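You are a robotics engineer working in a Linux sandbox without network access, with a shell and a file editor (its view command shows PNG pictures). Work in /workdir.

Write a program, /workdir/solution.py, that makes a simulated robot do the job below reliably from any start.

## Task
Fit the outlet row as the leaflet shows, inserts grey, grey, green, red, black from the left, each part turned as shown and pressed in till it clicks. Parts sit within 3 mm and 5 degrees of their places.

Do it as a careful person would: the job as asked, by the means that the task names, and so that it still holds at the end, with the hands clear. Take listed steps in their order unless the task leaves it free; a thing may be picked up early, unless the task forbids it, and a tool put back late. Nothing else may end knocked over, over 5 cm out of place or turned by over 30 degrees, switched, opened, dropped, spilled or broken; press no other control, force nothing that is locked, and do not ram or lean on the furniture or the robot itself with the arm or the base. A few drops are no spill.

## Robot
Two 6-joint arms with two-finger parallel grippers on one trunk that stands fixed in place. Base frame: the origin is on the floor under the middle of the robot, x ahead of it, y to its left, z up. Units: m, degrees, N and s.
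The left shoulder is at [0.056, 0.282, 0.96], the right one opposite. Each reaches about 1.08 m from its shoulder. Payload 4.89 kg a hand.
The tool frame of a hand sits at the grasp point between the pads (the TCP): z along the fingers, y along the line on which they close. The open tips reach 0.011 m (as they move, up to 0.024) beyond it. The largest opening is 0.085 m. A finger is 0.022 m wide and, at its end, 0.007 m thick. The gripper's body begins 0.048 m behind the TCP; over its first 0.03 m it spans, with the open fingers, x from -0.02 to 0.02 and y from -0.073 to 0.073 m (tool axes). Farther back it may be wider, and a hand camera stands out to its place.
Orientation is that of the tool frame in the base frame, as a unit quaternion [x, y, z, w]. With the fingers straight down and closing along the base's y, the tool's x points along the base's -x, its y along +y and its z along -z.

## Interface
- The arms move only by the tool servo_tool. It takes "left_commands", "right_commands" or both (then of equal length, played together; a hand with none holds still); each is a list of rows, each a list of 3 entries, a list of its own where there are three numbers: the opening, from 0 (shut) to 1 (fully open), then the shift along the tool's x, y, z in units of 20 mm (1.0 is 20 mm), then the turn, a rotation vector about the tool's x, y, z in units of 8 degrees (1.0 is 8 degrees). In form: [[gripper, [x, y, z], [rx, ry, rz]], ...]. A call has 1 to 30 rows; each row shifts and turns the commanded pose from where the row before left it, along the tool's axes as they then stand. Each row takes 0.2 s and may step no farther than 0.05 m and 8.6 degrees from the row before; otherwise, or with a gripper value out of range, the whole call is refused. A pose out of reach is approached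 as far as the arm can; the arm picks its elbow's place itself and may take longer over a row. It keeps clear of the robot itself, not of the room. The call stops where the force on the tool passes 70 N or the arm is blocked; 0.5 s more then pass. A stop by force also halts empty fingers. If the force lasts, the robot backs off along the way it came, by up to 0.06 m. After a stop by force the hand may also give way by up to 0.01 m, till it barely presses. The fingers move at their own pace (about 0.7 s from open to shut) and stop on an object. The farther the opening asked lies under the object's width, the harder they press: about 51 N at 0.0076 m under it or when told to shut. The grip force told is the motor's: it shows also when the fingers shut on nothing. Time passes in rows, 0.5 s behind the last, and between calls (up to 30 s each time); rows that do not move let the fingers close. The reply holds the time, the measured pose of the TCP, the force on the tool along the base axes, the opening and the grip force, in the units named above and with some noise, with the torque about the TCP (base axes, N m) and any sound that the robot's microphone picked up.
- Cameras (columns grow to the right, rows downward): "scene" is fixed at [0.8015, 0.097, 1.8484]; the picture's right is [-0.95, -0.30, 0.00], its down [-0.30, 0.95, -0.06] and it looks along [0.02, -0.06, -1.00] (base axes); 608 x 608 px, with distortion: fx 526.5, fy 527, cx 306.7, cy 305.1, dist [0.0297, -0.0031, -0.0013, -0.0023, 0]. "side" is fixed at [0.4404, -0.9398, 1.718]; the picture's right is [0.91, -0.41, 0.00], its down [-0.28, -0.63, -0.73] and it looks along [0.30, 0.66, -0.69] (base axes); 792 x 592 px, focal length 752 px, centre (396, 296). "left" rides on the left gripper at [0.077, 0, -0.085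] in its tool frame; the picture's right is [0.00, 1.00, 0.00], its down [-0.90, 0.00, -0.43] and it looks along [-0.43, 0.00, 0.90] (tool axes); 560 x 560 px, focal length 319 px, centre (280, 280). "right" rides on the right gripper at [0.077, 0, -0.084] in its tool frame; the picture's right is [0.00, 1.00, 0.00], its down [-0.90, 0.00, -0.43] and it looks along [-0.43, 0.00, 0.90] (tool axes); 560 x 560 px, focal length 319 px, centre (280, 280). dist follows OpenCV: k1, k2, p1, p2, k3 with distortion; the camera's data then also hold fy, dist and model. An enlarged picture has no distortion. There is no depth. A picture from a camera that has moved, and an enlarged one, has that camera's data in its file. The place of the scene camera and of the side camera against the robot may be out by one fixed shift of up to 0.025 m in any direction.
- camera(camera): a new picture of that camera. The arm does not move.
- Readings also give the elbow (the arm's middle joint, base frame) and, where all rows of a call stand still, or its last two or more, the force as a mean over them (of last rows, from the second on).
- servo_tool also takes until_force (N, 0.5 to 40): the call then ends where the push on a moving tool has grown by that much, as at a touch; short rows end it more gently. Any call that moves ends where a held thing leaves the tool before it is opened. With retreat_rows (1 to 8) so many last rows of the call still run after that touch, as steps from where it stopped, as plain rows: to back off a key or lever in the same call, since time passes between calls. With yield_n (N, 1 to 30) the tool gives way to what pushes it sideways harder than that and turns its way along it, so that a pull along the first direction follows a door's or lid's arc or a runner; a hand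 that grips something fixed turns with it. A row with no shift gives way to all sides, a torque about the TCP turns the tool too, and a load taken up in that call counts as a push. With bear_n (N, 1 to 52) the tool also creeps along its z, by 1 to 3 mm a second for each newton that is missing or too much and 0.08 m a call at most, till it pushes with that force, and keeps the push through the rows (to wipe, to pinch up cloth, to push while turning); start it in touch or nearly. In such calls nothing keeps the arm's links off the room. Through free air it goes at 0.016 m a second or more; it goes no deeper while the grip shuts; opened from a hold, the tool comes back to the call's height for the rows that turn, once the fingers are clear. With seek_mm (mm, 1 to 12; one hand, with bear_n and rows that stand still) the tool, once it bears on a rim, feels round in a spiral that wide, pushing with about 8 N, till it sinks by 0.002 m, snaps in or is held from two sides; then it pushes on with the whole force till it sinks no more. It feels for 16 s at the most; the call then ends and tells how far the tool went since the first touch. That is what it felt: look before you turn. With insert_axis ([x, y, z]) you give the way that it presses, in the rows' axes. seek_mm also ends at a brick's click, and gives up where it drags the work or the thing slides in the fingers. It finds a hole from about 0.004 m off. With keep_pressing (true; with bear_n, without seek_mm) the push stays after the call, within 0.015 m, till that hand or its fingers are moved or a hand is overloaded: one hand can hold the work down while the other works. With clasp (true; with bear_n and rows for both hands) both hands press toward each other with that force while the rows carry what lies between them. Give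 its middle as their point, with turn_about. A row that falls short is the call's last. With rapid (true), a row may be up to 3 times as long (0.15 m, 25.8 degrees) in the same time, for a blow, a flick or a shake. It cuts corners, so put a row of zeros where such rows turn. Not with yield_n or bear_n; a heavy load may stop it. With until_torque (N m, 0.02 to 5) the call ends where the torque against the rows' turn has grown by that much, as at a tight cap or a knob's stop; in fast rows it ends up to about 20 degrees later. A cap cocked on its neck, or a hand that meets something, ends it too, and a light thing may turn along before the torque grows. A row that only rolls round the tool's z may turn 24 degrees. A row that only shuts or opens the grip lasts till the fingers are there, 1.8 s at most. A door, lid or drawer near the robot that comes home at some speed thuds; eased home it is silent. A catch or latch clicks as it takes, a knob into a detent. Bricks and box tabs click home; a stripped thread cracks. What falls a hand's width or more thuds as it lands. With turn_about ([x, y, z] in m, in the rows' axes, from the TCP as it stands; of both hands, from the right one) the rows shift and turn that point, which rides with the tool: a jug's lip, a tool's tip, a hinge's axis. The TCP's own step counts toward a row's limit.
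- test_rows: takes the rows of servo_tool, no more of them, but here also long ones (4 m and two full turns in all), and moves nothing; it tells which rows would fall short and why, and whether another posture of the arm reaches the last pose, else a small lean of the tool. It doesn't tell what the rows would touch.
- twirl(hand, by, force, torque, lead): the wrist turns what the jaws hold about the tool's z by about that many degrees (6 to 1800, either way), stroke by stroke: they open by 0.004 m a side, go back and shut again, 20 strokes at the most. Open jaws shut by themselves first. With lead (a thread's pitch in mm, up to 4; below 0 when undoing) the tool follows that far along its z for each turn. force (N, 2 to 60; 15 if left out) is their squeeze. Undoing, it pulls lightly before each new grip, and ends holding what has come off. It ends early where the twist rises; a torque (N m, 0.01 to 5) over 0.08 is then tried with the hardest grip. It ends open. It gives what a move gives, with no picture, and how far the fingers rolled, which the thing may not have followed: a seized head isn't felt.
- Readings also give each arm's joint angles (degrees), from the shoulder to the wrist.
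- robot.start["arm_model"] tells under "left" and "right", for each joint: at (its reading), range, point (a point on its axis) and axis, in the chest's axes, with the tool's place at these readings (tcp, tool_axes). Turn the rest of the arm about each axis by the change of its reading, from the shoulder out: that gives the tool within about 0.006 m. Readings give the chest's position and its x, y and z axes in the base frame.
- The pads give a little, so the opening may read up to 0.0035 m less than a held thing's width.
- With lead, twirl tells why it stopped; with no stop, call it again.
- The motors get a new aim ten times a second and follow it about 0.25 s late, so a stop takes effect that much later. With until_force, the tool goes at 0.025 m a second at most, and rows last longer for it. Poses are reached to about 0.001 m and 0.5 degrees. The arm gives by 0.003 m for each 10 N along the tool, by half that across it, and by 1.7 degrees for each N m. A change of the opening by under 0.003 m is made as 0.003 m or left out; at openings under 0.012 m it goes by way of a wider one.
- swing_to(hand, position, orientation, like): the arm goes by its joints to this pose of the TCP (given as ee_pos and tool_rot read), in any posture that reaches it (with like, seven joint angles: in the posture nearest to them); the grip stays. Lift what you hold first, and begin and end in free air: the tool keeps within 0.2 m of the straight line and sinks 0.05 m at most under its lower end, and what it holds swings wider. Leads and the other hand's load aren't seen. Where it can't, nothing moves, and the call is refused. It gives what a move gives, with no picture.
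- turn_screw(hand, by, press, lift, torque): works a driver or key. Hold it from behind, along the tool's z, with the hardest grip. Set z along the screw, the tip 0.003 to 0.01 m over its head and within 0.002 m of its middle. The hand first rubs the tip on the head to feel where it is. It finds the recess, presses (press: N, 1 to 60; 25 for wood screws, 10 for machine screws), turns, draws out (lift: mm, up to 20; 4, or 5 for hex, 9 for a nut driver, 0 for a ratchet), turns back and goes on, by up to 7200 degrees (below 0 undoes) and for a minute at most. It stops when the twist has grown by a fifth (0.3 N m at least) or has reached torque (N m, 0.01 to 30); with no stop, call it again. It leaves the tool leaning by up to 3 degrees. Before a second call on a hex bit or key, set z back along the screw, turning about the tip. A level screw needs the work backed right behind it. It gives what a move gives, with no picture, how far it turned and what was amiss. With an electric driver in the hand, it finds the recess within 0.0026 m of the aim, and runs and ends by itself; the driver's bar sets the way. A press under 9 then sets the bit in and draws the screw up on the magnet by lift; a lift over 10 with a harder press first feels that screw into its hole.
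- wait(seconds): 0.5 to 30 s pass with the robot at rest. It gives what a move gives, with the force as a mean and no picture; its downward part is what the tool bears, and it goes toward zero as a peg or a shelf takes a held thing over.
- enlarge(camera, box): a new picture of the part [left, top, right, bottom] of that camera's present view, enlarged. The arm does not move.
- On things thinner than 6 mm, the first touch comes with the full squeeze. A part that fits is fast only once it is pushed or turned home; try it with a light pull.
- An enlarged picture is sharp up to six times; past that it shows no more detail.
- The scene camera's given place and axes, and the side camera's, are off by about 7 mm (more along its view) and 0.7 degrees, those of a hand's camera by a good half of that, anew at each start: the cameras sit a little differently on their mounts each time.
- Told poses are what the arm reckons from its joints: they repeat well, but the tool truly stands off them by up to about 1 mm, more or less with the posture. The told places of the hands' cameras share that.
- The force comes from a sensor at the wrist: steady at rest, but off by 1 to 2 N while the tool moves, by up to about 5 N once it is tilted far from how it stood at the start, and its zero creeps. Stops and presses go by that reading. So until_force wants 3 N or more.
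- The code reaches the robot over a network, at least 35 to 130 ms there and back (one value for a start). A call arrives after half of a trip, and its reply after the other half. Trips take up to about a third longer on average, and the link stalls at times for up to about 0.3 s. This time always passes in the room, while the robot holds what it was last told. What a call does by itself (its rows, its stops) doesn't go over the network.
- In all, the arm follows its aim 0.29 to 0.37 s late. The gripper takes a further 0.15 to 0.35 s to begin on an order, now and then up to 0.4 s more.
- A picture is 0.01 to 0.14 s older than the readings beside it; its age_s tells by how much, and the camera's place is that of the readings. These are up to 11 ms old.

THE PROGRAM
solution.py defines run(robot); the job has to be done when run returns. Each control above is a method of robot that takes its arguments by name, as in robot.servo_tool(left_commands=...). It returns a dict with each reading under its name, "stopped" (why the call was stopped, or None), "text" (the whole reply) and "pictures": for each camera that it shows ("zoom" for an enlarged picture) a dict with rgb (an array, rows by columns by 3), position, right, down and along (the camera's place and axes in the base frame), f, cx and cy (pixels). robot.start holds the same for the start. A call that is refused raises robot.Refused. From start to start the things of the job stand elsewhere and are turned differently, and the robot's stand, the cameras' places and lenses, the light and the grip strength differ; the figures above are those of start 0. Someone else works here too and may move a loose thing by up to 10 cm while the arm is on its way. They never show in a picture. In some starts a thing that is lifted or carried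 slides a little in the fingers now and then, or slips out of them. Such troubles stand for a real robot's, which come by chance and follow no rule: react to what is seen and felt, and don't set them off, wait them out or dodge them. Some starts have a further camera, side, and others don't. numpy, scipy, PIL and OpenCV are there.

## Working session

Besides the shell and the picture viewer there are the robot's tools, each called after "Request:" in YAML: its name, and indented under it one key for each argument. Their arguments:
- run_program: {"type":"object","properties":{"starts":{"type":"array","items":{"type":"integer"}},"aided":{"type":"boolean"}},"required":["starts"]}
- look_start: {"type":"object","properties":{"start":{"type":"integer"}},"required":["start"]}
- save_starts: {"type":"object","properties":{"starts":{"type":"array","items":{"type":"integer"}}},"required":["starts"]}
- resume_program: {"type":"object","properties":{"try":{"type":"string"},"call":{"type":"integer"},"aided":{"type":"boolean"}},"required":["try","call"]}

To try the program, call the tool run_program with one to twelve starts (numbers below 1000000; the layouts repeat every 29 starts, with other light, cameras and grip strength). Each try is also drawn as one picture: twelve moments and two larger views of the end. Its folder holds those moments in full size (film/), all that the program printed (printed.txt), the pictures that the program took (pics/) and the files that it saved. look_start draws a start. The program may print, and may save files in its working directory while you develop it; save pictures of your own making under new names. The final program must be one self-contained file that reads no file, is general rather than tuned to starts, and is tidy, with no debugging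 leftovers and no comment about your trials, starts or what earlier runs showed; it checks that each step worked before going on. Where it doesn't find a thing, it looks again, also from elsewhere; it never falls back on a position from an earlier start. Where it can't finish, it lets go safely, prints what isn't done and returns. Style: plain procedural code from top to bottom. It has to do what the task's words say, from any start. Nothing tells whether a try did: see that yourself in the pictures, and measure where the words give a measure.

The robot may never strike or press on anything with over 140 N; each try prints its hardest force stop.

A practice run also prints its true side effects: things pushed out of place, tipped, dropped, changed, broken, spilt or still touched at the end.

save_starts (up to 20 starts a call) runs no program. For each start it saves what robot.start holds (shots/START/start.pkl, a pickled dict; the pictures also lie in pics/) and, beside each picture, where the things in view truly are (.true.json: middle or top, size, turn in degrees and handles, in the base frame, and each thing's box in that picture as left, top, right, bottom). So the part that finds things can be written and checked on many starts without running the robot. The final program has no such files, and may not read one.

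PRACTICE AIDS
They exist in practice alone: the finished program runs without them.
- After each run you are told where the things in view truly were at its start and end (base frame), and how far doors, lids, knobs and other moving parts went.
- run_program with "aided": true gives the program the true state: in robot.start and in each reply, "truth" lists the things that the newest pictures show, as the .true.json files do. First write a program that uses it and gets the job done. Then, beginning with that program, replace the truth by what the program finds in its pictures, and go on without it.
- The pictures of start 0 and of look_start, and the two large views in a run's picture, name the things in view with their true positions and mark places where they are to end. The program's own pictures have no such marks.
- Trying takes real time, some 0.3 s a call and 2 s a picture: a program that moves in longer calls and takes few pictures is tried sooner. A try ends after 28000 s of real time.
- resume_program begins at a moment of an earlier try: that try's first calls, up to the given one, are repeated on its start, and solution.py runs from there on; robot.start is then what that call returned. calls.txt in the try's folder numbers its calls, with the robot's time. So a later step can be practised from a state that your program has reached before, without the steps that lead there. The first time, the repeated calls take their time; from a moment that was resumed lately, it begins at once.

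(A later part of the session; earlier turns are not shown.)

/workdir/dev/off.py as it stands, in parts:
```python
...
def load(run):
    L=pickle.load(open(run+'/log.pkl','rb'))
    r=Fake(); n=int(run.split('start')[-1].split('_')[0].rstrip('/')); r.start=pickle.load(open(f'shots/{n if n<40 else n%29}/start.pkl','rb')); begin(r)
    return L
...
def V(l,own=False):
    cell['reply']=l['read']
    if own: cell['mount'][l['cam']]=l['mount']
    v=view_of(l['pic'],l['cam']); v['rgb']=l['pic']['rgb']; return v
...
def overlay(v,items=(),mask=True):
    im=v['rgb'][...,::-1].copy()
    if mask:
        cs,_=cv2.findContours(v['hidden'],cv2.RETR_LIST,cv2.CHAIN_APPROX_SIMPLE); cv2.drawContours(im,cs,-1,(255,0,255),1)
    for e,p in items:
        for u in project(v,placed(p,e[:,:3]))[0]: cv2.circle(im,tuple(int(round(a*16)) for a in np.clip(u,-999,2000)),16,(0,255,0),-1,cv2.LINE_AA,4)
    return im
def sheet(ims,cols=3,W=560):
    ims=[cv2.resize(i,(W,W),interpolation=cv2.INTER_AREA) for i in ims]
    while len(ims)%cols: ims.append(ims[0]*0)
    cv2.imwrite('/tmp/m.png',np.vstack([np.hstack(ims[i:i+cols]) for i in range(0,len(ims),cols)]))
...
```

```bash
cd /workdir && cat src/e_handle.py
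```

```text
# ---------------------------------------------------------------- choosing a grip

# Ways to hold a part: the fingertips' height above its underside, the width between the pads, the
# most that the hand may lean, and the quarter turns at which the fingers may stand round it.
ALL_ROUND = (0, 90, 180, 270)
HOLDS = {"box": [(33.0, 69.3, 30, ALL_ROUND)],
         "insert": [(18.0, 69.0, 30, ALL_ROUND), (31.5, 44.5, 0, ALL_ROUND)],
         "jack": [(9.7, 17.0, 30, (0, 180))],
         "frame": [(7.4, 14.8, 30, (90, 270))],
         "cover": [(6.8, 55.0, 30, ALL_ROUND)]}


def grips_for(kind):
    """Each grip has the tool's pose in the part's frame, the width held and the opening that clears it."""
    for rank, (height, width, most_lean, quarters) in enumerate(HOLDS[kind]):
        leans = [lean for lean in (0, 10, -10, 15, -15, 20, -20, 25, -25, 30, -30) if abs(lean) <= most_lean]
        for lean, quarter, x in itertools.product(leans, quarters, (35.5, -35.5) if kind == "frame" else (0,)):
            pose = shift(x, 0, height) @ turn(z=quarter) @ turn(y=-lean) @ DOWN @ shift(z=-tip(width))
            yield {"pose": pose, "height": height, "width": width, "open": width + (5 if kind == "jack" else 8),
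                   "lean": abs(lean), "cost": abs(lean) + 40 * rank}


def clearance(hand, pose, jaws, part):
    """The least gap between the hand, coming straight down to the pose, and anything but the part."""
    points = placed(pose, hand_points(jaws))
    panel = cell["panel"][hand]
    blocks = [(other["pose"], SIZE[other["kind"]]) for other in cell["loose"] + cell["fitted"] if other is not part]
    blocks += [(panel @ shift(x, y), (width, depth, PANEL_TOP)) for x, y, width, depth in STRIPS]
    leaflet = panel @ shift(y=195) @ turn(x=59) @ shift(y=150, z=-10)
    gaps = []
    for origin, (width, depth, height) in blocks + [(leaflet, (530, 300, 10))]:
        local = placed(inv(origin), points)
        beyond = np.c_[np.abs(local[:, :2]) - (width / 2, depth / 2), local[:, 2] - height]
        gaps.append((norm(np.maximum(beyond, 0), axis=1) + np.minimum(beyond.max(1), 0)).min())
    return min(gaps)


def carry_height(hand):
    """The lowest height at which a part safely clears everything."""
    tops = [corners_of(part)[:, 2].max() for part in cell["loose"] + cell["fitted"]]
    return max(tops + [cell["panel"][hand][2, 3] + PANEL_TOP]) + 20


def lifted(hand, pose, grip):
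    """The tool pose that holds the part above the given pose of it, high enough to clear everything."""
    return shift(z=max(carry_height(hand) - pose[2, 3], 30)) @ pose @ grip["pose"]


def wrist_turn(pose):
    return abs(heading(pose @ DOWN))


def bumps_at(pose):
    """How often fingers that stood like this have met something."""
    return sum(apart(pose, bump) < 15 and abs(pose[:3, 1] @ bump[:3, 1]) > 0.9 for bump in cell["bumps"])


def plan(part, goal, most_lean, least_gap=1.5):
    """The best hand and grip for taking the part to the goal, which is given in the panel's frame."""
    options = []
    for hand, grip, quarter in itertools.product(SIDE, grips_for(part["kind"]), ALL_ROUND if part["kind"] == "box" else (0,)):
        start, end = part["pose"] @ turn(z=quarter), cell["panel"][hand] @ goal
        turns = [wrist_turn(pose @ grip["pose"]) for pose in (start, end)]
        bumps = bumps_at(start @ grip["pose"])
        if grip["lean"] <= most_lean and max(turns) < 140 and bumps < 2:
            far_side = -SIDE[hand] * (start[1, 3] + end[1, 3])
            options.append((grip["cost"] + 0.06 * sum(turns) + 0.01 * far_side + 100 * bumps, hand, grip, start, end))
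    for _, hand, grip, start, end in sorted(options, key=lambda option: option[0]):
        if (reachable(hand, lifted(hand, start, grip), lifted(hand, end, grip), start @ grip["pose"], end @ grip["pose"])
                and clearance(hand, start @ grip["pose"], grip["open"], part) > least_gap):
            return hand, grip, start
    return None


# ---------------------------------------------------------------- picking up and setting down

def call_up(hand):
    """Clear the bench of the other hand."""
    other = OTHER[hand]
    if apart(tool(other), park_pose(other)) > 20:
        travel(other, park_pose(other))


def travel(hand, goal, jaws=None):
    """Go to the goal by way of a height at which the fingers clear everything."""
    floor = carry_height(hand) + 35
    stations = [shift(z=max(0, floor - pose[2, 3])) @ pose for pose in (tool(hand), goal)]
    go(hand, *stations, goal, jaws=jaws)


def pick(hand, part, grip, pose):
    """Take the part and lift it."""
    kind = part["kind"]
    call_up(hand)
    headroom = max(68 - grip["height"], 45) if on_bench(part) else 35
    travel(hand, pose @ shift(z=headroom) @ grip["pose"], jaws=max(grip["open"], 45))
    seen = inspect(hand, kind, pose, [part["colour"]])
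    if not seen:
        raise lost(part, f"the {kind} is not where it was")
    part["pose"] = seen["pose"]
    pose = min((seen["pose"] @ turn(z=quarter) for quarter in ALL_ROUND), key=lambda turned: norm(offset(turned, pose)[1]))
    goal = pose @ grip["pose"]
    cell["jaws"][hand] = grip["open"]
    up = pose[:3, 2]
    line_up(hand, shift(*up * (headroom - 12)) @ goal)
    sink(hand, (tool(hand) - goal)[:3, 3] @ up, 6, 3, up)
    if (tool(hand) - goal)[:3, 3] @ up > 3:
        cell["bumps"].append(goal)
        raise lost(part, f"the fingers met something on the way to the {kind}")
    set_jaws(hand, grip["width"] - 7)
    note("gripped", round(opening(hand), 1), cell["reply"][hand + "_gripper_force"], vec(tool(hand)[:3, 3] - goal[:3, 3]))
    if not -4 < opening(hand) - grip["width"] < 2.5:
        raise lost(part, f"the fingers did not close on the {kind}")
    forget(part)
    cell["latched"] = False
    held = inv(grip["pose"])
    held[[0, 2], 3] = (inv(tool(hand)) @ pose)[[0, 2], 3]
    cell["load"] = {"hand": hand, "part": part, "grip": grip, "held": held}
    go(hand, shift(z=lifted(hand, pose, grip)[2, 3] - goal[2, 3]) @ tool(hand), step=25)


def see_held():
    """Measure how the part sits in the fingers, in which it may have slid."""
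    hand, part, grip, held = (cell["load"][key] for key in ("hand", "part", "grip", "held"))
    if opening(hand) < grip["width"] - 5:
        raise slipped()
    guess, edges = tool(hand) @ held, edges_of(part)
    view = look_closely(hand, corners_of({**part, "pose": guess}))
    tipping = (5, 0.01) if abs(held[1, 0]) > 0.7 else (0.01, 5)
    firm = fit(view, edges, guess, LYING, 2.5)
    pads = tool(hand) @ shift(z=tip(grip["width"]) - 5)
    starts = [shift(z=-drop) @ pads @ turn(y=angle) @ inv(pads) @ guess for angle in (0, 10, -10) for drop in (0, 3, 6, 9)]
    slid = best_fit(view, edges, starts, (10, 10, 10, *tipping, 10), 2.5)
    pose = slid if support(view, edges, slid) > support(view, edges, firm) + 0.15 else firm
    note("held", vec(np.r_[offset(guess, firm)][[0, 1, 5]], 2), round(support(view, edges, firm), 2), "SLID" if pose is slid else "free", vec(np.r_[offset(guess, slid)]), round(support(view, edges, slid), 2))
    if support(view, edges, pose, 1.5) < 0.45:
        raise Trouble(f"the {part['kind']} sits badly in the fingers")
    cell["load"]["held"] = inv(tool(hand)) @ pose


def let_go(height):
    """Open the fingers where the part now rests, and rise."""
    load, cell["load"] = cell["load"], None
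    hand, part = load["hand"], load["part"]
    pose = tool(hand) @ load["held"]
    part["pose"] = as_in_leaflet(shift(*pose[:3, 3]) @ turn(z=heading(pose)), hand)
    cell["loose"].append(part)
    set_jaws(hand, load["grip"]["width"] + 5)
    rise(hand, height)


def on_bench(part):
    return part["pose"][2, 3] < cell["panel"]["left"][2, 3] + 5 and slant(part["pose"]) < 4


def foot_of(part):
    """Points round the part's outline, just above the bench."""
    sides = placed(part["pose"], rectangle(*SIZE[part["kind"]][:2], 0, 0)[:, :3])
    return np.vstack([sides, corners_of(part)[::2]]) + (0, 0, 5)


def room_round(part, pose):
    """The least gap between the part, standing on the bench at the pose, and the other parts."""
    there = {**part, "pose": pose}
    return min([min(gap_to(other, foot_of(there)).min(), gap_to(there, foot_of(other)).min())
                for other in cell["loose"] if other is not part and on_bench(other)] + [100])


def gap_to_panel(part):
    return gap_to({"kind": "panel", "pose": cell["panel"]["left"]}, foot_of(part)).min()


def free_spots(part, near):
    """Places on the bench, in the panel's frame, with room to grip the part again; the handiest first."""
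    panel, spots = cell["panel"]["left"], []
    for x, y in itertools.product(range(-390, 391, 15), range(-150, 151, 10)):
        there = {**part, "pose": panel @ shift(x, y)}
        if abs(y) + SIZE[part["kind"]][1] / 2 < 170 and gap_to_panel(there) > 22:
            spots.append((apart(there["pose"], near), shift(x, y)))
    spots.sort(key=lambda spot: spot[0])
    return (spot for _, spot in spots if room_round(part, panel @ spot) > 20)


def set_down(spot):
    hand, part, grip, held = (cell["load"][key] for key in ("hand", "part", "grip", "held"))
    pose = cell["panel"][hand] @ spot
    go(hand, lifted(hand, pose, grip), shift(z=30) @ pose @ inv(held))
    sink(hand, 40, 5, 3)
    note("set down", vec((tool(hand) @ held)[:3, 3] - pose[:3, 3]))
    let_go(60)
    part["pose"][2, 3] = pose[2, 3]


def set_aside():
    """Put what is held on the nearest free spot."""
    hand, part, grip = (cell["load"][key] for key in ("hand", "part", "grip"))
    for spot in free_spots(part, tool(hand)):
        pose = cell["panel"][hand] @ spot
        if (reachable(hand, lifted(hand, pose, grip), pose @ grip["pose"])
                and clearance(hand, pose @ grip["pose"], grip["open"], part) > 5):
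            return set_down(spot)
    raise Trouble(f"there is no room to set the {part['kind']} down")


def relay(part, goal):
    """Move the part to a spot from which one hand can take it to the goal. Tells whether that could be done."""
    panel = cell["panel"]["left"]
    for spot in itertools.islice(free_spots(part, panel @ shift(goal[0, 3], -120)), 0, 60, 6):
        way = plan(part, spot, 30)
        pose, part["pose"] = part["pose"], panel @ spot
        onward = way and plan(part, goal, MOST_LEAN[part["kind"]])
        part["pose"] = pose
        if onward:
            note("relay", way[0], way[1]["lean"], vec(spot[:3, 3]))
            pick(way[0], part, *way[1:])
            set_down(spot)
            return True
    return False


# ---------------------------------------------------------------- touching and sliding

def pressing_point(part):
    """The opening with which to press on a part, and the fingertips' place on it."""
    if part["kind"] == "insert":
        return {"grey": (0, shift(z=30.3)), "red": (18, shift(z=41.8))}.get(part["colour"], (0, shift(z=36.5)))
    return {"box": (0, shift(z=4.1)), "jack": (0, shift(z=16.2)),
            "frame": (0, shift(35.5, 0, 12.4)), "cover": (41, shift(z=13.3))}[part["kind"]]


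def touch(first_hand, part, towards=(0, 0, 0)):
    """Rest the fingertips on the part, if need be off its middle in the given direction.
    Gives the hand that does so and how much higher than thought the part lies."""
    jaws, point = pressing_point(part)
    stances = sorted((part["pose"] @ point @ turn(z=quarter) for quarter in ALL_ROUND), key=lambda pose: abs(heading(pose)))
    headroom = max(SIZE[part["kind"]][2] - point[2, 3], 0) + 10
    if on_bench(part):
        headroom = PANEL_TOP + 8 - point[2, 3]
    for lean, aside, stance, hand in itertools.product((0, 10, 20), (0, 3, 6, 10, 15), stances[:3], (first_hand, OTHER[first_hand])):
        pose = shift(*np.multiply(towards, aside)) @ stance @ turn(y=-lean) @ DOWN @ shift(z=-tip(jaws))
        if reachable(hand, pose, shift(z=headroom + 30) @ pose) and clearance(hand, pose, jaws, part) > 1.5:
            break
    else:
        raise Trouble(f"the fingers cannot get at the {part['kind']}")
    call_up(hand)
    if apart(tool(hand), pose) > 50:
        travel(hand, shift(z=headroom + 10) @ pose, jaws=jaws)
    else:
        go(hand, shift(z=max(headroom + 10, tool(hand)[2, 3] - pose[2, 3])) @ pose, jaws=jaws)
    line_up(hand, shift(z=headroom) @ pose, twisted=0.5)
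    if not sink(hand, headroom + 8, 4, 2):
        raise lost(part, f"the {part['kind']} is not under the fingers")
    return hand, tool(hand)[2, 3] - pose[2, 3]


def drag(hand, part, target):
    """Slide and turn the part to the target with the fingertips resting on it."""
    way = target[:3, 3] - part["pose"][:3, 3]
    hand, excess = touch(hand, part, way / max(norm(way), 1))
    note("drag", hand, round(excess, 1), vec(way), round(heading(inv(part["pose"]) @ target), 2))
    if excess > 4:
        raise lost(part, f"the fingers met something above the {part['kind']}")
    end = target @ inv(part["pose"]) @ tool(hand)
    servo(hand, line(tool(hand), end, 2.5) + [end] * 2, bear_n=6)
    note("dragged", vec(np.r_[offset(end, tool(hand))]))
    part["pose"] = target
    rise(hand, 70 - pressing_point(part)[1][2, 3] if on_bench(part) else 30)
    return hand


def hand_for(pose):
    return "left" if pose[1, 3] > 0 else "right"


def slide_clear(part):
    """Slide a part that cannot be gripped and lifted where it lies to where it can."""
    panel, start = cell["panel"]["left"], part["pose"]
    least_room, depth = min(room_round(part, start), 4) - 0.5, gap_to_panel(part)
    for distance, angle in itertools.product((20, 35, 50, 65), range(0, 360, 45)):
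        way = panel[:3, :3] @ turn(z=angle)[:3, 0] * distance
        path = [shift(*way * share) @ start for share in (0.25, 0.5, 0.75, 1)]
        along_tunnel = depth > -1.5 or angle % 180 == 0
        if (along_tunnel and gap_to_panel({**part, "pose": path[-1]}) > 8
                and np.abs(placed(inv(panel), foot_of({**part, "pose": path[-1]}))[:, 1]).max() < 175
                and all(room_round(part, pose) > least_room and gap_to_panel({**part, "pose": pose}) > min(depth, 4) - 0.5 for pose in path)
                and any(clearance("left", path[-1] @ grip["pose"], grip["open"], part) > 6
                        for grip in grips_for(part["kind"]) if grip["cost"] == 0)):
            drag(hand_for(start), part, path[-1])
            return
    raise Trouble(f"the {part['kind']} cannot be got at")


def in_tunnel(part):
    x, y, _ = placed(inv(cell["panel"]["left"]), part["pose"][:3, 3])
    return on_bench(part) and abs(x) < 185 and abs(y) < 40


def fish_out(part):
    """Take a jack that lies under the panel out through the nearest opening."""
    hand = hand_for(part["pose"])
    for _ in range(4):
        panel = cell["panel"][hand]
        lies = inv(panel) @ part["pose"]
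        middle = panel @ shift(min(SLOT_X, key=lambda x: abs(x - lies[0, 3]))) @ turn(z=90 * round(heading(lies) / 90))
        if apart(middle, part["pose"]) < 1.5 and norm(offset(middle, part["pose"])[1]) < 6:
            break
        hand = drag(hand, part, middle)
        seen = inspect(hand, "jack", middle)
        if not seen:
            raise lost(part, "the jack under the panel is out of sight")
        part["pose"] = seen["pose"]
    for spot in itertools.islice(free_spots(part, part["pose"]), 20):
        way = plan(part, spot, 0, least_gap=-6)
        if way:
            pick(way[0], part, *way[1:])
            return set_aside()
    raise Trouble("the jack under the panel cannot be reached")
```

```bash
cd /workdir && cat src/f_fit.py; cat dev/main.py dev/hooks.py dev/drops.py dev/off.py dev/ed.py
```

```text
# ---------------------------------------------------------------- fitting

# A part's underside above the bench when it is home, how far above that it first meets what takes
# it, and how far above it rests before it is pressed.
SEAT = {"box": 9.8, "insert": 27.9, "jack": 58.2, "frame": 56.2, "cover": 58.2}
ENTRY = {"box": 42.0, "insert": 26.2, "jack": 6.2, "frame": 13.0, "cover": 10.4}
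PROUD = {"box": 1.3, "insert": 1.3, "jack": 4.4, "frame": 1.3, "cover": 1.3}
# How far above its seat it may be let go, and how far the hand that puts it in may lean.
LET_GO = {"box": 16.0, "insert": 16.0, "jack": 5.0, "frame": 10.5, "cover": 7.9}
MOST_LEAN = {"box": 25, "insert": 20, "jack": 10, "frame": 30, "cover": 10}


def receiver(kind, x):
    """The edges that show where a part goes, in the panel's frame."""
    slot = min(SLOT_X, key=lambda slot: abs(slot - x))
    if kind == "box":
        empty = [step[2] for step in cell["to_do"] if step[0] == "box"]
        return np.vstack([BOARD] + [moved(OPENING, x) if x in empty else moved(OUTLINE["box"], x, SEAT["box"]) for x in SLOT_X])
    if kind == "insert":
        return moved(OUTLINE["box"], slot, SEAT["box"])
    if kind == "jack":
        return moved(edges_of({"kind": "insert", "colour": "black"}), slot, SEAT["insert"])
    if kind == "frame":
        return np.vstack([moved(edges_of({"kind": "insert", "colour": colour}), x, SEAT["insert"]) for colour, x in zip(ROW, SLOT_X)])
    return moved(OUTLINE["frame"], 0, SEAT["frame"])


def see_goal(goal):
    """Where the held part has to go, as seen by the camera that also sees it in the fingers."""
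    hand, part, held = (cell["load"][key] for key in ("hand", "part", "held"))
    kind, nominal = part["kind"], cell["panel"][hand] @ goal
    width = {"box": 90, "frame": 180}.get(kind, 44)
    view = look_closely(hand, placed(nominal, block((-width, width), (-50, 50), (ENTRY[kind],))))
    if kind == "frame":
        bars = [block((-184, 184), (y - 7, y + 7), (0, 12.4)) for y in (-34.8, 34.8)]
        bars += [block((x - 7.5, x + 7.5), (-41, 41), (0, 12.4)) for x in np.arange(-177.5, 178, 71)]
        for bar in bars:
            hide(view, placed(tool(hand) @ held, bar))
    else:
        hide(view, corners_of({**part, "pose": tool(hand) @ held}))
    edges = moved(receiver(kind, goal[0, 3]), -goal[0, 3], -goal[2, 3])
    edges = edges[in_sight(view, placed(nominal, edges[:, :3]))]
    if len(edges) < 12:
        return nominal
    pose = fit(view, edges, nominal, LYING if kind == "jack" else (10, 10, 0.05, 0.01, 0.01, 0.01), 2.5)
    note("goal", vec(np.r_[offset(nominal, pose)][[0, 1, 5]], 2), round(support(view, edges, pose), 2))
    return pose if apart(pose, nominal) < 2.5 else nominal


def put_in(goal):
    """Lower the held part into its place, feeling for the way in where it meets the rim, and let go."""
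    hand, part, grip = (cell["load"][key] for key in ("hand", "part", "grip"))
    kind, nominal = part["kind"], cell["panel"][hand] @ goal
    above = shift(z=ENTRY[kind] + (12 if kind == "jack" else 20)) @ nominal @ grip["pose"]
    go(hand, lifted(hand, nominal, grip), above)
    for attempt in range(4):
        see_held()
        end = see_goal(goal)
        aim = end @ inv(cell["load"]["held"])
        line_up(hand, shift(z=ENTRY[kind] + 4) @ aim, 0.45, 0.25 if kind in ("insert", "frame") else 0.6)
        sink(hand, ENTRY[kind] + 6, 5)
        short = tool(hand)[2, 3] - aim[2, 3]
        note("left over", round(short, 1), "of", ENTRY[kind], vec(np.r_[offset(aim, tool(hand))]))
        if kind == "jack" or (attempt and short > LET_GO[kind]):
            servo(hand, [tool(hand)] * 3, bear_n=40 if kind == "jack" else 10, seek_mm=3, insert_axis=(-tool(hand)[2, :3]).tolist())
            short = tool(hand)[2, 3] - aim[2, 3]
            note("left over", round(short, 1), vec(tool(hand)[:3, 3] - aim[:3, 3]))
        if cell["latched"] or short < LET_GO[kind]:
            let_go(30)
            part["pose"] = shift(z=PROUD[kind]) @ end
            return hand
        go(hand, shift(z=above[2, 3] - tool(hand)[2, 3]) @ tool(hand), above)
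    raise Trouble(f"the {kind} does not go in")


def straighten(hand, part, goal):
    """Turn an insert that lies in its box square with the row; once latched it would stay askew and bar the frame."""
    for _ in range(5):
        seen = inspect(hand, "insert", part["pose"], [part["colour"]])
        if not seen:
            return hand
        part["pose"] = seen["pose"]
        askew = heading(inv(cell["panel"][hand] @ goal) @ part["pose"])
        note("askew", round(askew, 2))
        if abs(askew) < 0.45 or cell["latched"]:
            break
        hand = drag(hand, part, part["pose"] @ turn(z=-askew))
    return hand


def press(hand, part):
    """Press the part, ever harder, till it clicks."""
    hand, excess = touch(hand, part)
    heights = [tool(hand)[2, 3]]
    if excess > 2.5:
        raise lost(part, f"the {part['kind']} does not lie in its place")
    for force in (18, 28, 38, 46, 52):
        if not cell["latched"]:
            servo(hand, [tool(hand)] * 4, bear_n=force)
            heights.append(tool(hand)[2, 3])
    rise(hand, SIZE[part["kind"]][2] - pressing_point(part)[1][2, 3] + 30)
    note("press", hand, vec(excess + np.array(heights) - heights[0]), "click" if cell["latched"] else "NO CLICK")


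def find(kind, colour, goal):
    """The loose part of this kind that is nearest to the goal."""
    search([(kind, colour)], tool(hand_at_work()))
    parts = [part for part in cell["loose"] if (part["kind"], part["colour"]) == (kind, colour)]
    if not parts:
        raise Trouble(f"no {kind} was found")
    return min(parts, key=lambda part: apart(part["pose"], cell["panel"]["left"] @ goal))


def lies_at(part, goal):
    """Whether the part lies in its place, so that it only wants pressing."""
    move, rotation = offset(cell["panel"]["left"] @ goal, part["pose"])
    askew = (rotation[2] + 45) % 90 - 45 if part["kind"] == "box" else rotation[2]
    return norm(move[:2]) < 3 and move[2] < PROUD[part["kind"]] + 2 and slant(part["pose"]) < 3 and abs(askew) < 8


def bring(part, goal):
    """Take the part to its place, first making it easier to get at if need be. Gives the hand that did."""
    kind = part["kind"]
    if lies_at(part, goal):
        return hand_at_work()
    for _ in range(4):
        covered = on_bench(part) and gap_to_panel(part) < 1
        way = None if covered else plan(part, goal, MOST_LEAN[kind])
        if way:
            note("direct", way[0], way[1]["lean"], fmt(way[2] @ way[1]["pose"] @ DOWN))
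            pick(way[0], part, *way[1:])
            return put_in(goal)
        if covered or not relay(part, goal):
            slide_clear(part)
    raise Trouble(f"the {kind} cannot be brought to its place")


def fit_next():
    """Fit the part that is next in turn, or raise Trouble."""
    if cell["lost"]:
        track_down(cell["lost"])
    for part in [part for part in cell["loose"] if part["kind"] == "jack" and in_tunnel(part)]:
        fish_out(part)
    kind, colour, x = cell["to_do"][0]
    goal = shift(x, 0, SEAT[kind])
    part = find(kind, colour, goal)
    hand = bring(part, goal)
    if kind == "insert":
        hand = straighten(hand, part, goal)
    if not cell["latched"]:
        press(hand, part)
    if not cell["latched"]:
        # Parts that look alike may each latch in one place only: offer it the next one.
        if kind in ("insert", "jack") and [step[:2] for step in cell["to_do"][1:2]] == [(kind, colour)]:
            cell["to_do"][:2] = cell["to_do"][1::-1]
            part["pose"] = shift(z=-PROUD[kind]) @ part["pose"]
        raise Trouble(f"the {kind} did not click")
    forget(part)
    cell["fitted"].append({**part, "pose": cell["panel"][hand] @ goal})
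    cell["to_do"].pop(0)
    cell.update(latched=False, bumps=[])


def back_off():
    """After trouble: set down what is held, and bring the hand up clear of the work."""
    hand = hand_at_work()
    if cell["load"]:
        rise(hand, max(10, carry_height(hand) - (tool(hand) @ cell["load"]["held"])[2, 3]))
        set_aside()
    elif cell["reply"][hand + "_gripper_force"] > 5 and opening(hand) > 5:
        set_jaws(hand, opening(hand) + 6)
    rise(hand, carry_height(hand) + 50 - tool(hand)[2, 3])


def prepare():
    """Measure the panel with each hand and map the loose parts."""
    for hand in SIDE:
        go(hand, park_pose(hand))
    for hand in SIDE:
        measure_panel(hand)
        survey(hand, SURVEY)
        go(hand, park_pose(hand))
    search(list(missing()), cell["panel"]["left"])
def run(robot):
    robot=Counting(robot); VERB[0]=False
    try:
        if STATE: restore(robot)
        else:
            begin(robot); TAG[0]='prep'; prepare()
            dbg('missing',dict(missing()),*[fmt(cell['panel'][h]) for h in SIDE])
        fails=0
        while cell['to_do'] and fails<8 and len(cell['fitted'])<STOP:
            step=cell['to_do'][0]; snap(str(step)); TAG[0]=str(step)
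            try:
                fit_next(); fails=0
            except Trouble as t:
                fails+=4 if 'not found again' in str(t) else 1; dbg('TROUBLE',CALLS[0],len(LOG),t)
                for _ in range(3):
                    try: back_off(); break
                    except Trouble as t: dbg('TROUBLE2',t)
        for h in SIDE: travel(h,park_pose(h))
        dbg('END',len(cell['fitted']),'fitted'); print(len(cell['fitted']),'fitted')
    except Trouble as t:
        dbg('FATAL',t)
    finally:
        save()
STOP=99

# ======== development hooks
import pickle, copy
DBG=open('dbg.txt','w')
def dbg(*a):
    print(*a,file=DBG,flush=True)
LOG=[]; TAG=['']
_view_of=view_of
def view_of(picture,hand):
    LOG.append(dict(tag=TAG[0],cam=hand,pic=picture,read={k:v for k,v in cell['reply'].items() if k not in('pictures','truth')},mount=cell['mount'][hand].copy()))
    return _view_of(picture,hand)
_servo=servo
VERB=[True]
def servo(hand,poses,**o):
    try:
        return _servo(hand,poses,**o)
    finally:
        r=cell['reply'];m,ro=offset(poses[-1],tool(hand));A=poses[-1][:3,:3]
        extra=[l[:260] for l in r['text'].split('\n') if not l.startswith(('left_','right_','chest','time_s','left joints','right joints'))]
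        extra=[l for l in extra if not l.startswith('heard: snap')]
        extra=[('TOUCH' if 'as was asked' in l and 'heard' not in l else l) for l in extra]
        if VERB[0] or [e for e in extra if e!='TOUCH']: dbg(f"   {CALLS[0]} {r['time_s']:.0f}s {hand[0]}",vec(tool(hand)[:3,3]),*(('e',vec(A@m),vec(A@ro)) if not o else ()),'F',vec(r[hand+'_ft_force']),'w',round(opening(hand),1),round(r[hand+'_gripper_force']),*(o.items() if o else ()),*extra)
def vec(v,n=1): return '['+' '.join(f'{a:.{n}f}' for a in v)+']'
def save():
    pickle.dump(LOG,open('log.pkl','wb'))
def fmt(p): return f"{vec(p[:3,3])} yaw {heading(p):.1f}"+(f" tilt {vec(np.degrees(p[:2,2]))}" if p[2,2]<.99999 else '')

def note(*a): dbg(' ',*a)
def true_of(part,things=None):
    T=things or TRUTH[0]
    c=[t for t in T if part['kind'] in t['name']]
    if not c: return ''
    t=min(c,key=lambda t:np.hypot(t['centre'][0]*1000-part['pose'][0,3],t['centre'][1]*1000-part['pose'][1,3]))
    return f"{t['name']} d {np.round(part['pose'][:2,3]-np.multiply(t['centre'][:2],1000),1)} dyaw {(heading(part['pose'])-t['yaw']+180)%360-180:.1f}"
TRUTH=[[]]
import base64,zlib
CALLS=[0]
class Counting:
    def __init__(s,r): s._r=r; s.start=r.start; s.Refused=r.Refused
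    def __getattr__(s,n):
        f=getattr(s._r,n)
        def g(*a,**k):
            x=f(*a,**k); CALLS[0]+=1
            if x.get('truth'):
                t=x['truth']; TRUTH[0]=t['things'] if isinstance(t,dict) else t
            return x
        return g
def snap(name=''):
    d={k:v for k,v in cell.items() if k not in('robot','reply','start')}
    st=dict(cell['start']); st['pictures']={h:{**st['pictures'][h],'rgb':np.zeros((560,1,1),np.uint8)} for h in SIDE}; st.pop('truth',None)
    d['start']=st; d['reply']={k:v for k,v in cell['reply'].items() if k not in('pictures','truth')}
    pickle.dump(d,open(f'snap{CALLS[0]}.pkl','wb')); dbg('SNAP',CALLS[0],name)
def restore(robot):
    cell.clear(); cell.update(pickle.loads(zlib.decompress(base64.b64decode(STATE[1])))); cell['robot']=robot; CALLS[0]=STATE[0]
def show_truth(name,near=None):
    for t in TRUTH[0]:
        if name in t['name'] and (near is None or np.hypot(t['centre'][0]*1000-near[0,3],t['centre'][1]*1000-near[1,3])<40): dbg('  TRUE',t['name'],t['centre'],t['yaw'],t['tilt'],t['foot_top_z'])
# deliberate drops, to practise the recovery
import random
RNG=random.Random()
DROP={'in':None,'load':None,'p':0.35,'n':0}
_servo2=servo
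def servo(hand,poses,**o):
    L=cell['load']
    if L is not DROP['load']:
        DROP['load']=L
        DROP['in']=RNG.randint(3,34) if L and RNG.random()<DROP['p'] and L['part']['kind'] in KINDS and DROP.get('last')!=cell['to_do'][0] else None
    if not L or DROP['in'] is None or 'bear_n' in o: return _servo2(hand,poses,**o)
    cost=1 if 'until_force' not in o else 0.5
    k=int(DROP['in']/cost)
    if k>=len(poses):
        DROP['in']-=len(poses)*cost; return _servo2(hand,poses,**o)
    DROP['in']=None; DROP['last']=cell['to_do'][0]; DROP['n']+=1
    poses=poses[:k+3]; rows=[]
    for i,(last,pose) in enumerate(zip([tool(hand)]+poses,poses)):
        move,rot=offset(last,pose)
        rows.append([(cell['jaws'][hand] if i<k else min(85,L['grip']['width']+12))/85,(move/20).tolist(),(rot/8).tolist()])
    cell['jaws'][hand]=min(85,L['grip']['width']+12)
    cell['reply']=ask('servo_tool',**{hand+'_commands':rows},**o)
    set_jaws(hand,cell['jaws'][hand]) if False else None
    dbg('DROP',L['part']['kind'],fmt(tool(hand)@L['held']))
    raise slipped()
_pis=place_in_space
def place_in_space(views,kind,floor):
    r=_pis(views,kind,floor); show_truth({'box':'flush','insert':'insert'}.get(kind,kind),floor if r is None else r); return r
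KINDS=list(SIZE)
import pickle,sys,glob,json,time,os
os.chdir('/workdir')
def note(*a): pass
for f in sorted(glob.glob('src/[a-z]_*.py')): exec(compile(open(f).read(),f,'exec'))
class Fake: pass
def load(run):
    L=pickle.load(open(run+'/log.pkl','rb'))
    r=Fake(); n=int(run.split('start')[-1].split('_')[0].rstrip('/')); r.start=pickle.load(open(f'shots/{n if n<40 else n%29}/start.pkl','rb')); begin(r)
    return L
def truth(run):
    n=int(run.split('start')[-1].split('_')[0].rstrip('/'))%29
    return json.load(open(f'shots/{n}/pics/000_scene.true.json'))['things']
def V(l,own=False):
    cell['reply']=l['read']
    if own: cell['mount'][l['cam']]=l['mount']
    v=view_of(l['pic'],l['cam']); v['rgb']=l['pic']['rgb']; return v
def fmt(p): return f"{np.round(p[:3,3],2)} yaw {heading(p):.2f} tilt {np.round(np.degrees(p[:2,2]),2)}"
def overlay(v,items=(),mask=True):
    im=v['rgb'][...,::-1].copy()
    if mask:
        cs,_=cv2.findContours(v['hidden'],cv2.RETR_LIST,cv2.CHAIN_APPROX_SIMPLE); cv2.drawContours(im,cs,-1,(255,0,255),1)
    for e,p in items:
        for u in project(v,placed(p,e[:,:3]))[0]: cv2.circle(im,tuple(int(round(a*16)) for a in np.clip(u,-999,2000)),16,(0,255,0),-1,cv2.LINE_AA,4)
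    return im
def sheet(ims,cols=3,W=560):
    ims=[cv2.resize(i,(W,W),interpolation=cv2.INTER_AREA) for i in ims]
    while len(ims)%cols: ims.append(ims[0]*0)
    cv2.imwrite('/tmp/m.png',np.vstack([np.hstack(ims[i:i+cols]) for i in range(0,len(ims),cols)]))
def flat(v,pose,z,half=45,res=0.125):
    """Picture resampled on the plane at height z of the part's frame; rows are +y downward, columns +x."""
    s=np.arange(-half,half+1e-6,res);X,Y=np.meshgrid(s,s)
    im=sample(np.ascontiguousarray(v['rgb']),project(v,placed(pose,np.dstack([X,Y,np.full_like(X,z)])))[0])
    return im[...,::-1].copy()
def profile(v,pose,z,axis,lo,hi,off,w=3):
    s=np.arange(lo,hi,0.02);o=np.linspace(off-w,off+w,9);S,O=np.meshgrid(s,o)
    P=np.dstack([S,O,np.full_like(S,z)] if axis==0 else [O,S,np.full_like(S,z)])
    pr=sample(v['image'],project(v,placed(pose,P))[0]).mean(0)
    pr=cv2.GaussianBlur(pr,(1,0),sigmaX=0.1,sigmaY=4)
    d=np.gradient(pr,axis=0)*50;m=norm(d,axis=1)
    return [(round(float(s[i]),2),int(m[i]*np.sign(d[i].sum()))) for i in range(1,len(s)-1) if m[i]>m[i-1] and m[i]>=m[i+1] and m[i]>12]
def sub(f,a,b):
    f={'a':'src/a_model.py','b':'src/b_motion.py','c':'src/c_vision.py','d':'src/d_find.py','e':'src/e_handle.py','f':'src/f_fit.py'}.get(f,f)
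    s=open(f).read(); assert s.count(a)==1,(f,a,s.count(a))
    open(f,'w').write(s.replace(a,b))
def cut(f,a,b,new):
    """replace from the start of a up to the start of b (or the end)"""
    f={'a':'src/a_model.py','b':'src/b_motion.py','c':'src/c_vision.py','d':'src/d_find.py','e':'src/e_handle.py','f':'src/f_fit.py'}.get(f,f)
    s=open(f).read(); assert s.count(a)==1,(f,a,s.count(a)); i=s.index(a); j=s.index(b,i+1) if b else len(s)
    open(f,'w').write(s[:i]+new+s[j:])
```

```bash
cd /workdir && python - <<'E'
import json
for n in range(29):
    T=json.load(open(f'shots/{n}/pics/000_scene.true.json'))['things']
    if n==0:
        for t in T: print({k:v for k,v in t.items()})
    for t in T:
        if 'leaf' in t['name'] or 'card' in t['name'] or 'stand' in t['name']: print(n,t['name'],t['centre'],t['size'],t['yaw'])
E
cat runs/032_start109/dbg.txt | tail -30
```

```text
{'name': 'flush box', 'centre': [1.001, 0.244, 0.762], 'size': [0.069, 0.069, 0.044], 'yaw': -96.0, 'tilt': 0, 'foot_top_z': [0.74, 0.784], 'box': [155, 349, 203, 396]}
{'name': 'flush box', 'centre': [0.675, 0.104, 0.762], 'size': [0.069, 0.069, 0.044], 'yaw': -75.0, 'tilt': 0, 'foot_top_z': [0.74, 0.784], 'box': [339, 336, 375, 372]}
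{'name': 'flush box', 'centre': [0.708, -0.006, 0.762], 'size': [0.069, 0.069, 0.044], 'yaw': -87.0, 'tilt': 0, 'foot_top_z': [0.74, 0.784], 'box': [336, 275, 378, 317]}
{'name': 'flush box', 'centre': [0.689, -0.1, 0.762], 'size': [0.069, 0.069, 0.044], 'yaw': -80.0, 'tilt': 0, 'foot_top_z': [0.74, 0.784], 'box': [361, 235, 400, 274]}
{'name': 'flush box', 'centre': [0.933, -0.259, 0.762], 'size': [0.069, 0.069, 0.044], 'yaw': -88.0, 'tilt': 0, 'foot_top_z': [0.74, 0.784], 'box': [267, 124, 309, 169]}
{'name': 'power insert', 'centre': [0.683, 0.214, 0.758], 'size': [0.069, 0.069, 0.037], 'yaw': -12.0, 'tilt': 0, 'foot_top_z': [0.74, 0.777], 'box': [313, 381, 360, 429]}
{'name': 'power insert', 'centre': [0.818, 0.414, 0.758], 'size': [0.069, 0.069, 0.037], 'yaw': -102.0, 'tilt': 0, 'foot_top_z': [0.74, 0.777], 'box': [218, 458, 266, 506]}
{'name': 'charger insert', 'centre': [0.821, 0.302, 0.758], 'size': [0.069, 0.069, 0.037], 'yaw': -68.0, 'tilt': 0, 'foot_top_z': [0.74, 0.777], 'box': [239, 408, 276, 446]}
{'name': 'aerial insert', 'centre': [0.976, 0.375, 0.761], 'size': [0.069, 0.069, 0.042], 'yaw': 5.0, 'tilt': 0, 'foot_top_z': [0.74, 0.782], 'box': [151, 418, 193, 461]}
{'name': 'data insert', 'centre': [0.691, 0.377, 0.758], 'size': [0.069, 0.069, 0.037], 'yaw': -57.0, 'tilt': 0, 'foot_top_z': [0.74, 0.777], 'box': [287, 462, 330, 505]}
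{'name': 'network jack', 'centre': [0.727, -0.173, 0.748], 'size': [0.015, 0.017, 0.016], 'yaw': -61.0, 'tilt': 0, 'foot_top_z': [0.74, 0.756], 'box': [365, 214, 376, 223]}
{'name': 'network jack', 'centre': [0.712, -0.225, 0.748], 'size': [0.015, 0.017, 0.016], 'yaw': -85.0, 'tilt': 0, 'foot_top_z': [0.74, 0.756], 'box': [380, 192, 390, 202]}
{'name': 'five-way frame', 'centre': [0.95, 0.0, 0.746], 'size': [0.367, 0.083, 0.013], 'yaw': -90.0, 'tilt': 0, 'foot_top_z': [0.74, 0.753], 'box': [196, 175, 289, 357]}
{'name': 'power cover', 'centre': [0.662, -0.421, 0.747], 'size': [0.055, 0.055, 0.014], 'yaw': -92.0, 'tilt': 0, 'foot_top_z': [0.74, 0.753], 'box': [418, 98, 452, 133]}
{'name': 'power cover', 'centre': [0.803, -0.245, 0.747], 'size': [0.055, 0.055, 0.014], 'yaw': 18.0, 'tilt': 0, 'foot_top_z': [0.74, 0.753], 'box': [332, 161, 360, 189]}
{'name': 'charger cover', 'centre': [0.715, -0.285, 0.747], 'size': [0.055, 0.055, 0.014], 'yaw': -105.0, 'tilt': 0, 'foot_top_z': [0.74, 0.753], 'box': [373, 151, 409, 189]}
  direct left 0 [830.7 266.8 775.2] yaw 0.3
  inspect left insert green [830.7 266.7 740.4] yaw -89.7 [0.93 1.  ] [0.85]
  gripped 68.6 43.2 [-0.0 -0.3 0.4]
  held [0.16 0.17 -0.14] 0.82 free [0.2 -0.2 0.4 -0.3 0.0 -0.2] 0.82
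  goal [0.05 -0.15 0.00] 1.0
  left over 9.2 of 26.2 [-0.2 0.2 -9.2 -0.5 0.0 -0.1]
  inspect left insert green [818.9 -0.5 769.3] yaw -89.6 [0.87 1.  ] [0.87]
  askew 0.51
  drag left -0.0 [0.0 0.0 0.0] -0.51
  dragged [-0.2 -0.2 0.1 0.0 -0.1 0.4]
  inspect left insert green [819.4 -0.9 769.5] yaw -90.4 [1. 1.] [1.]
  askew -0.3
  press left [0.0 -0.2 -0.7 -1.7] click
SNAP 265 ('insert', 'red', 71.0)
TROUBLE 265 65 the insert cannot be got at
SNAP 266 ('insert', 'red', 71.0)
TROUBLE 266 65 the insert cannot be got at
SNAP 266 ('insert', 'red', 71.0)
TROUBLE 266 65 the insert cannot be got at
SNAP 266 ('insert', 'red', 71.0)
TROUBLE 266 65 the insert cannot be got at
SNAP 266 ('insert', 'red', 71.0)
TROUBLE 266 65 the insert cannot be got at
SNAP 266 ('insert', 'red', 71.0)
TROUBLE 266 65 the insert cannot be got at
SNAP 266 ('insert', 'red', 71.0)
TROUBLE 266 65 the insert cannot be got at
SNAP 266 ('insert', 'red', 71.0)
TROUBLE 266 65 the insert cannot be got at
END 8 fitted
```

```bash
cd /workdir && ls shots/22/pics shots/16/pics shots/8/pics shots/7/pics && python - <<'E'
import cv2,numpy as np,os
ims=[]
for n in (22,16,8,7):
    im=cv2.imread(f'shots/{n}/pics/000_scene.png'); ims.append(cv2.resize(im,(700,700),interpolation=cv2.INTER_CUBIC))
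cv2.imwrite('/tmp/m.png',np.vstack([np.hstack(ims[:2]),np.hstack(ims[2:])]))
E
```

```text
shots/16/pics:
000_left.json
000_left.png
000_left.true.json
000_right.json
000_right.png
000_right.true.json
000_scene.json
000_scene.png
000_scene.true.json
000_side.json
000_side.png
000_side.true.json

shots/22/pics:
000_left.json
000_left.png
000_left.true.json
000_right.json
000_right.png
000_right.true.json
000_scene.json
000_scene.png
000_scene.true.json
000_side.json
000_side.png
000_side.true.json

shots/7/pics:
000_left.json
000_left.png
000_left.true.json
000_right.json
000_right.png
000_right.true.json
000_scene.json
000_scene.png
000_scene.true.json
000_side.json
000_side.png
000_side.true.json

shots/8/pics:
000_left.json
000_left.png
000_left.true.json
000_right.json
000_right.png
000_right.true.json
000_scene.json
000_scene.png
000_scene.true.json
000_side.json
000_side.png
000_side.true.json
```

View /tmp/m.png

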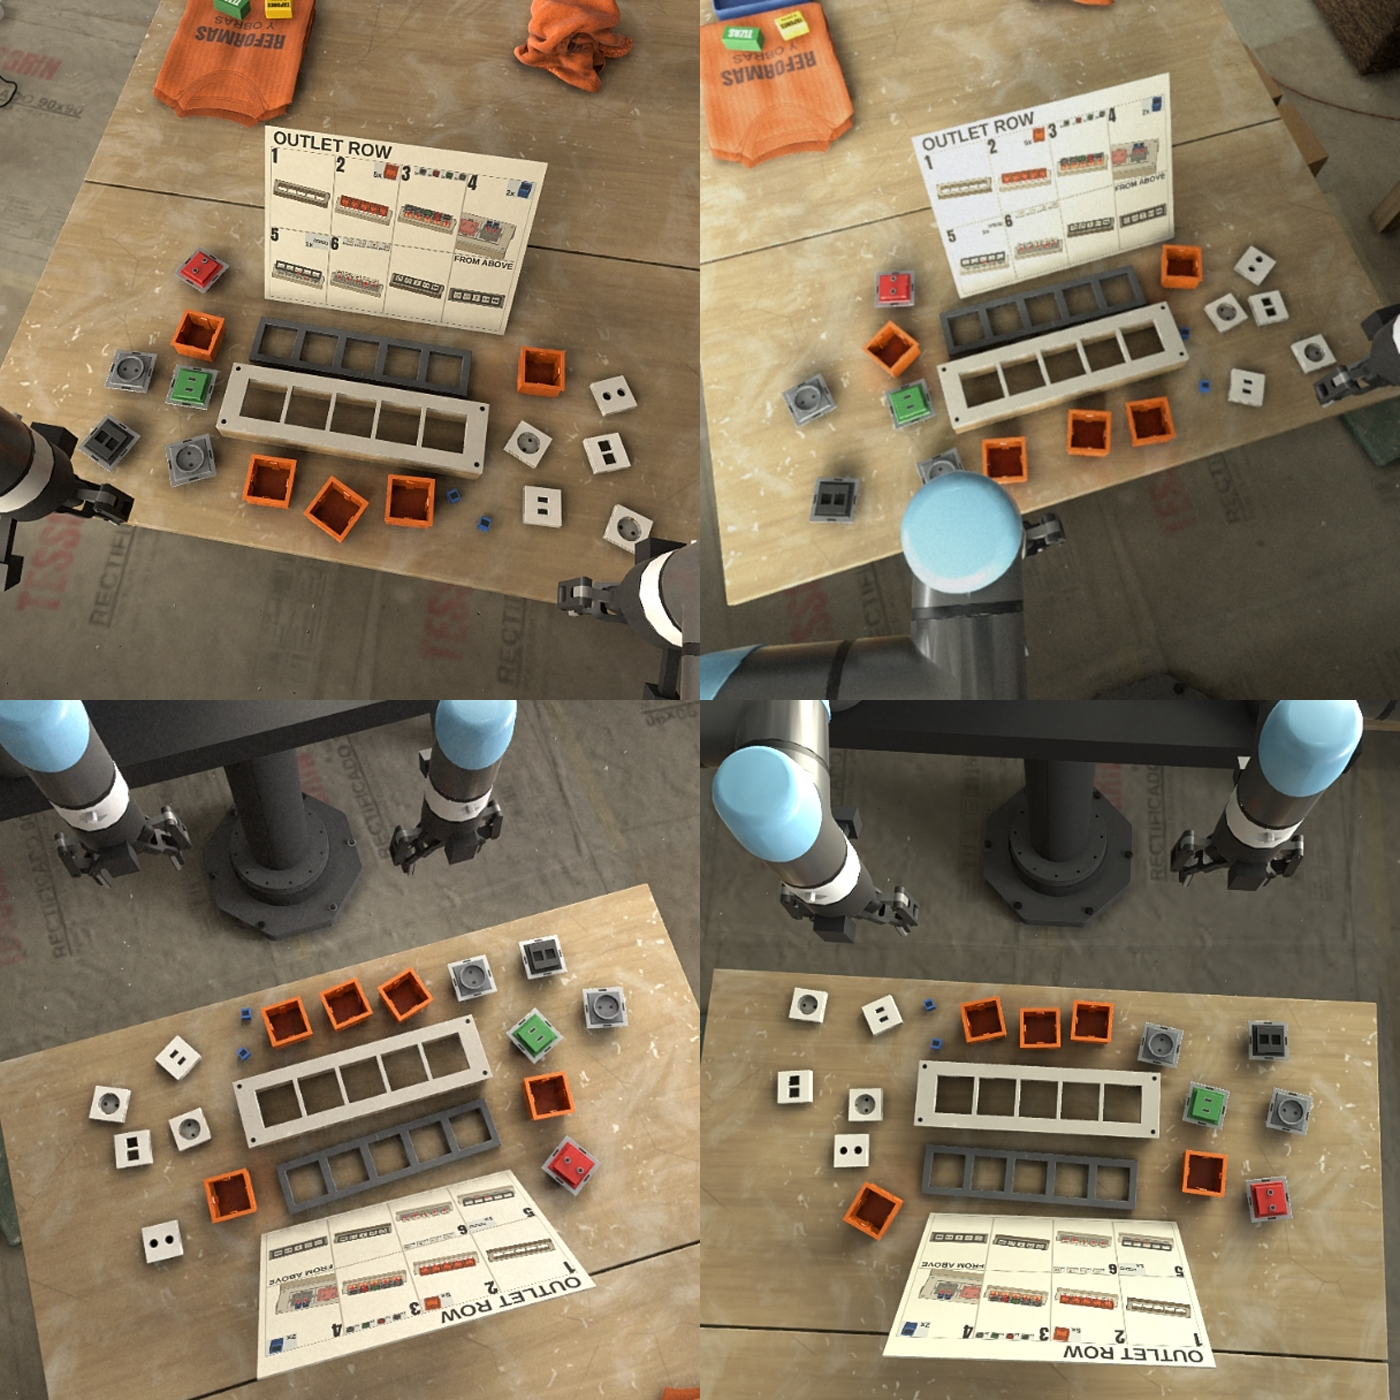

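```bash
cd /workdir && ls runs | tail -30 && cat > /tmp/l1.py <<'E'
exec(open('dev/off.py').read())
ims=[]
for r in ('032_start109','032_start105','032_start107'):
    L=load('runs/'+r)
    print([ (i,l['cam'],l['pic']['f']) for i,l in enumerate(L[:30]) if l['pic']['f']<400])
    w=[l for l in L[:40] if l['pic']['f']<400]
    for l in (w[0],w[1],w[3]):
        ims.append(overlay(V(l,True)))
sheet(ims,3,500)
E
python /tmp/l1.py
```

```text
024_start1
025_start1
026_start1
027_start1
028_start1
029_start29
029_start31
029_start32
029_start39
029_start49
029_start53
030_start100
030_start101
030_start102
030_start103
030_start104
030_start105
031_start105
032_start105
032_start106
032_start107
032_start108
032_start109
032_start110
032_start111
032_start112
032_start113
032_start114
032_start115
032_start116
[(0, 'left', 319.1), (5, 'left', 319.1), (14, 'left', 319.1), (18, 'left', 319.1), (19, 'right', 319.1), (24, 'right', 319.1), (28, 'right', 319.1)]
[(0, 'left', 319.1), (5, 'left', 319.1), (15, 'left', 319.1), (19, 'left', 319.1), (20, 'right', 319.1), (25, 'right', 319.1), (28, 'right', 319.1)]
[(0, 'left', 319.1), (5, 'left', 319.1), (12, 'left', 319.1), (17, 'left', 319.1), (18, 'right', 319.1), (23, 'right', 319.1), (28, 'right', 319.1)]
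```

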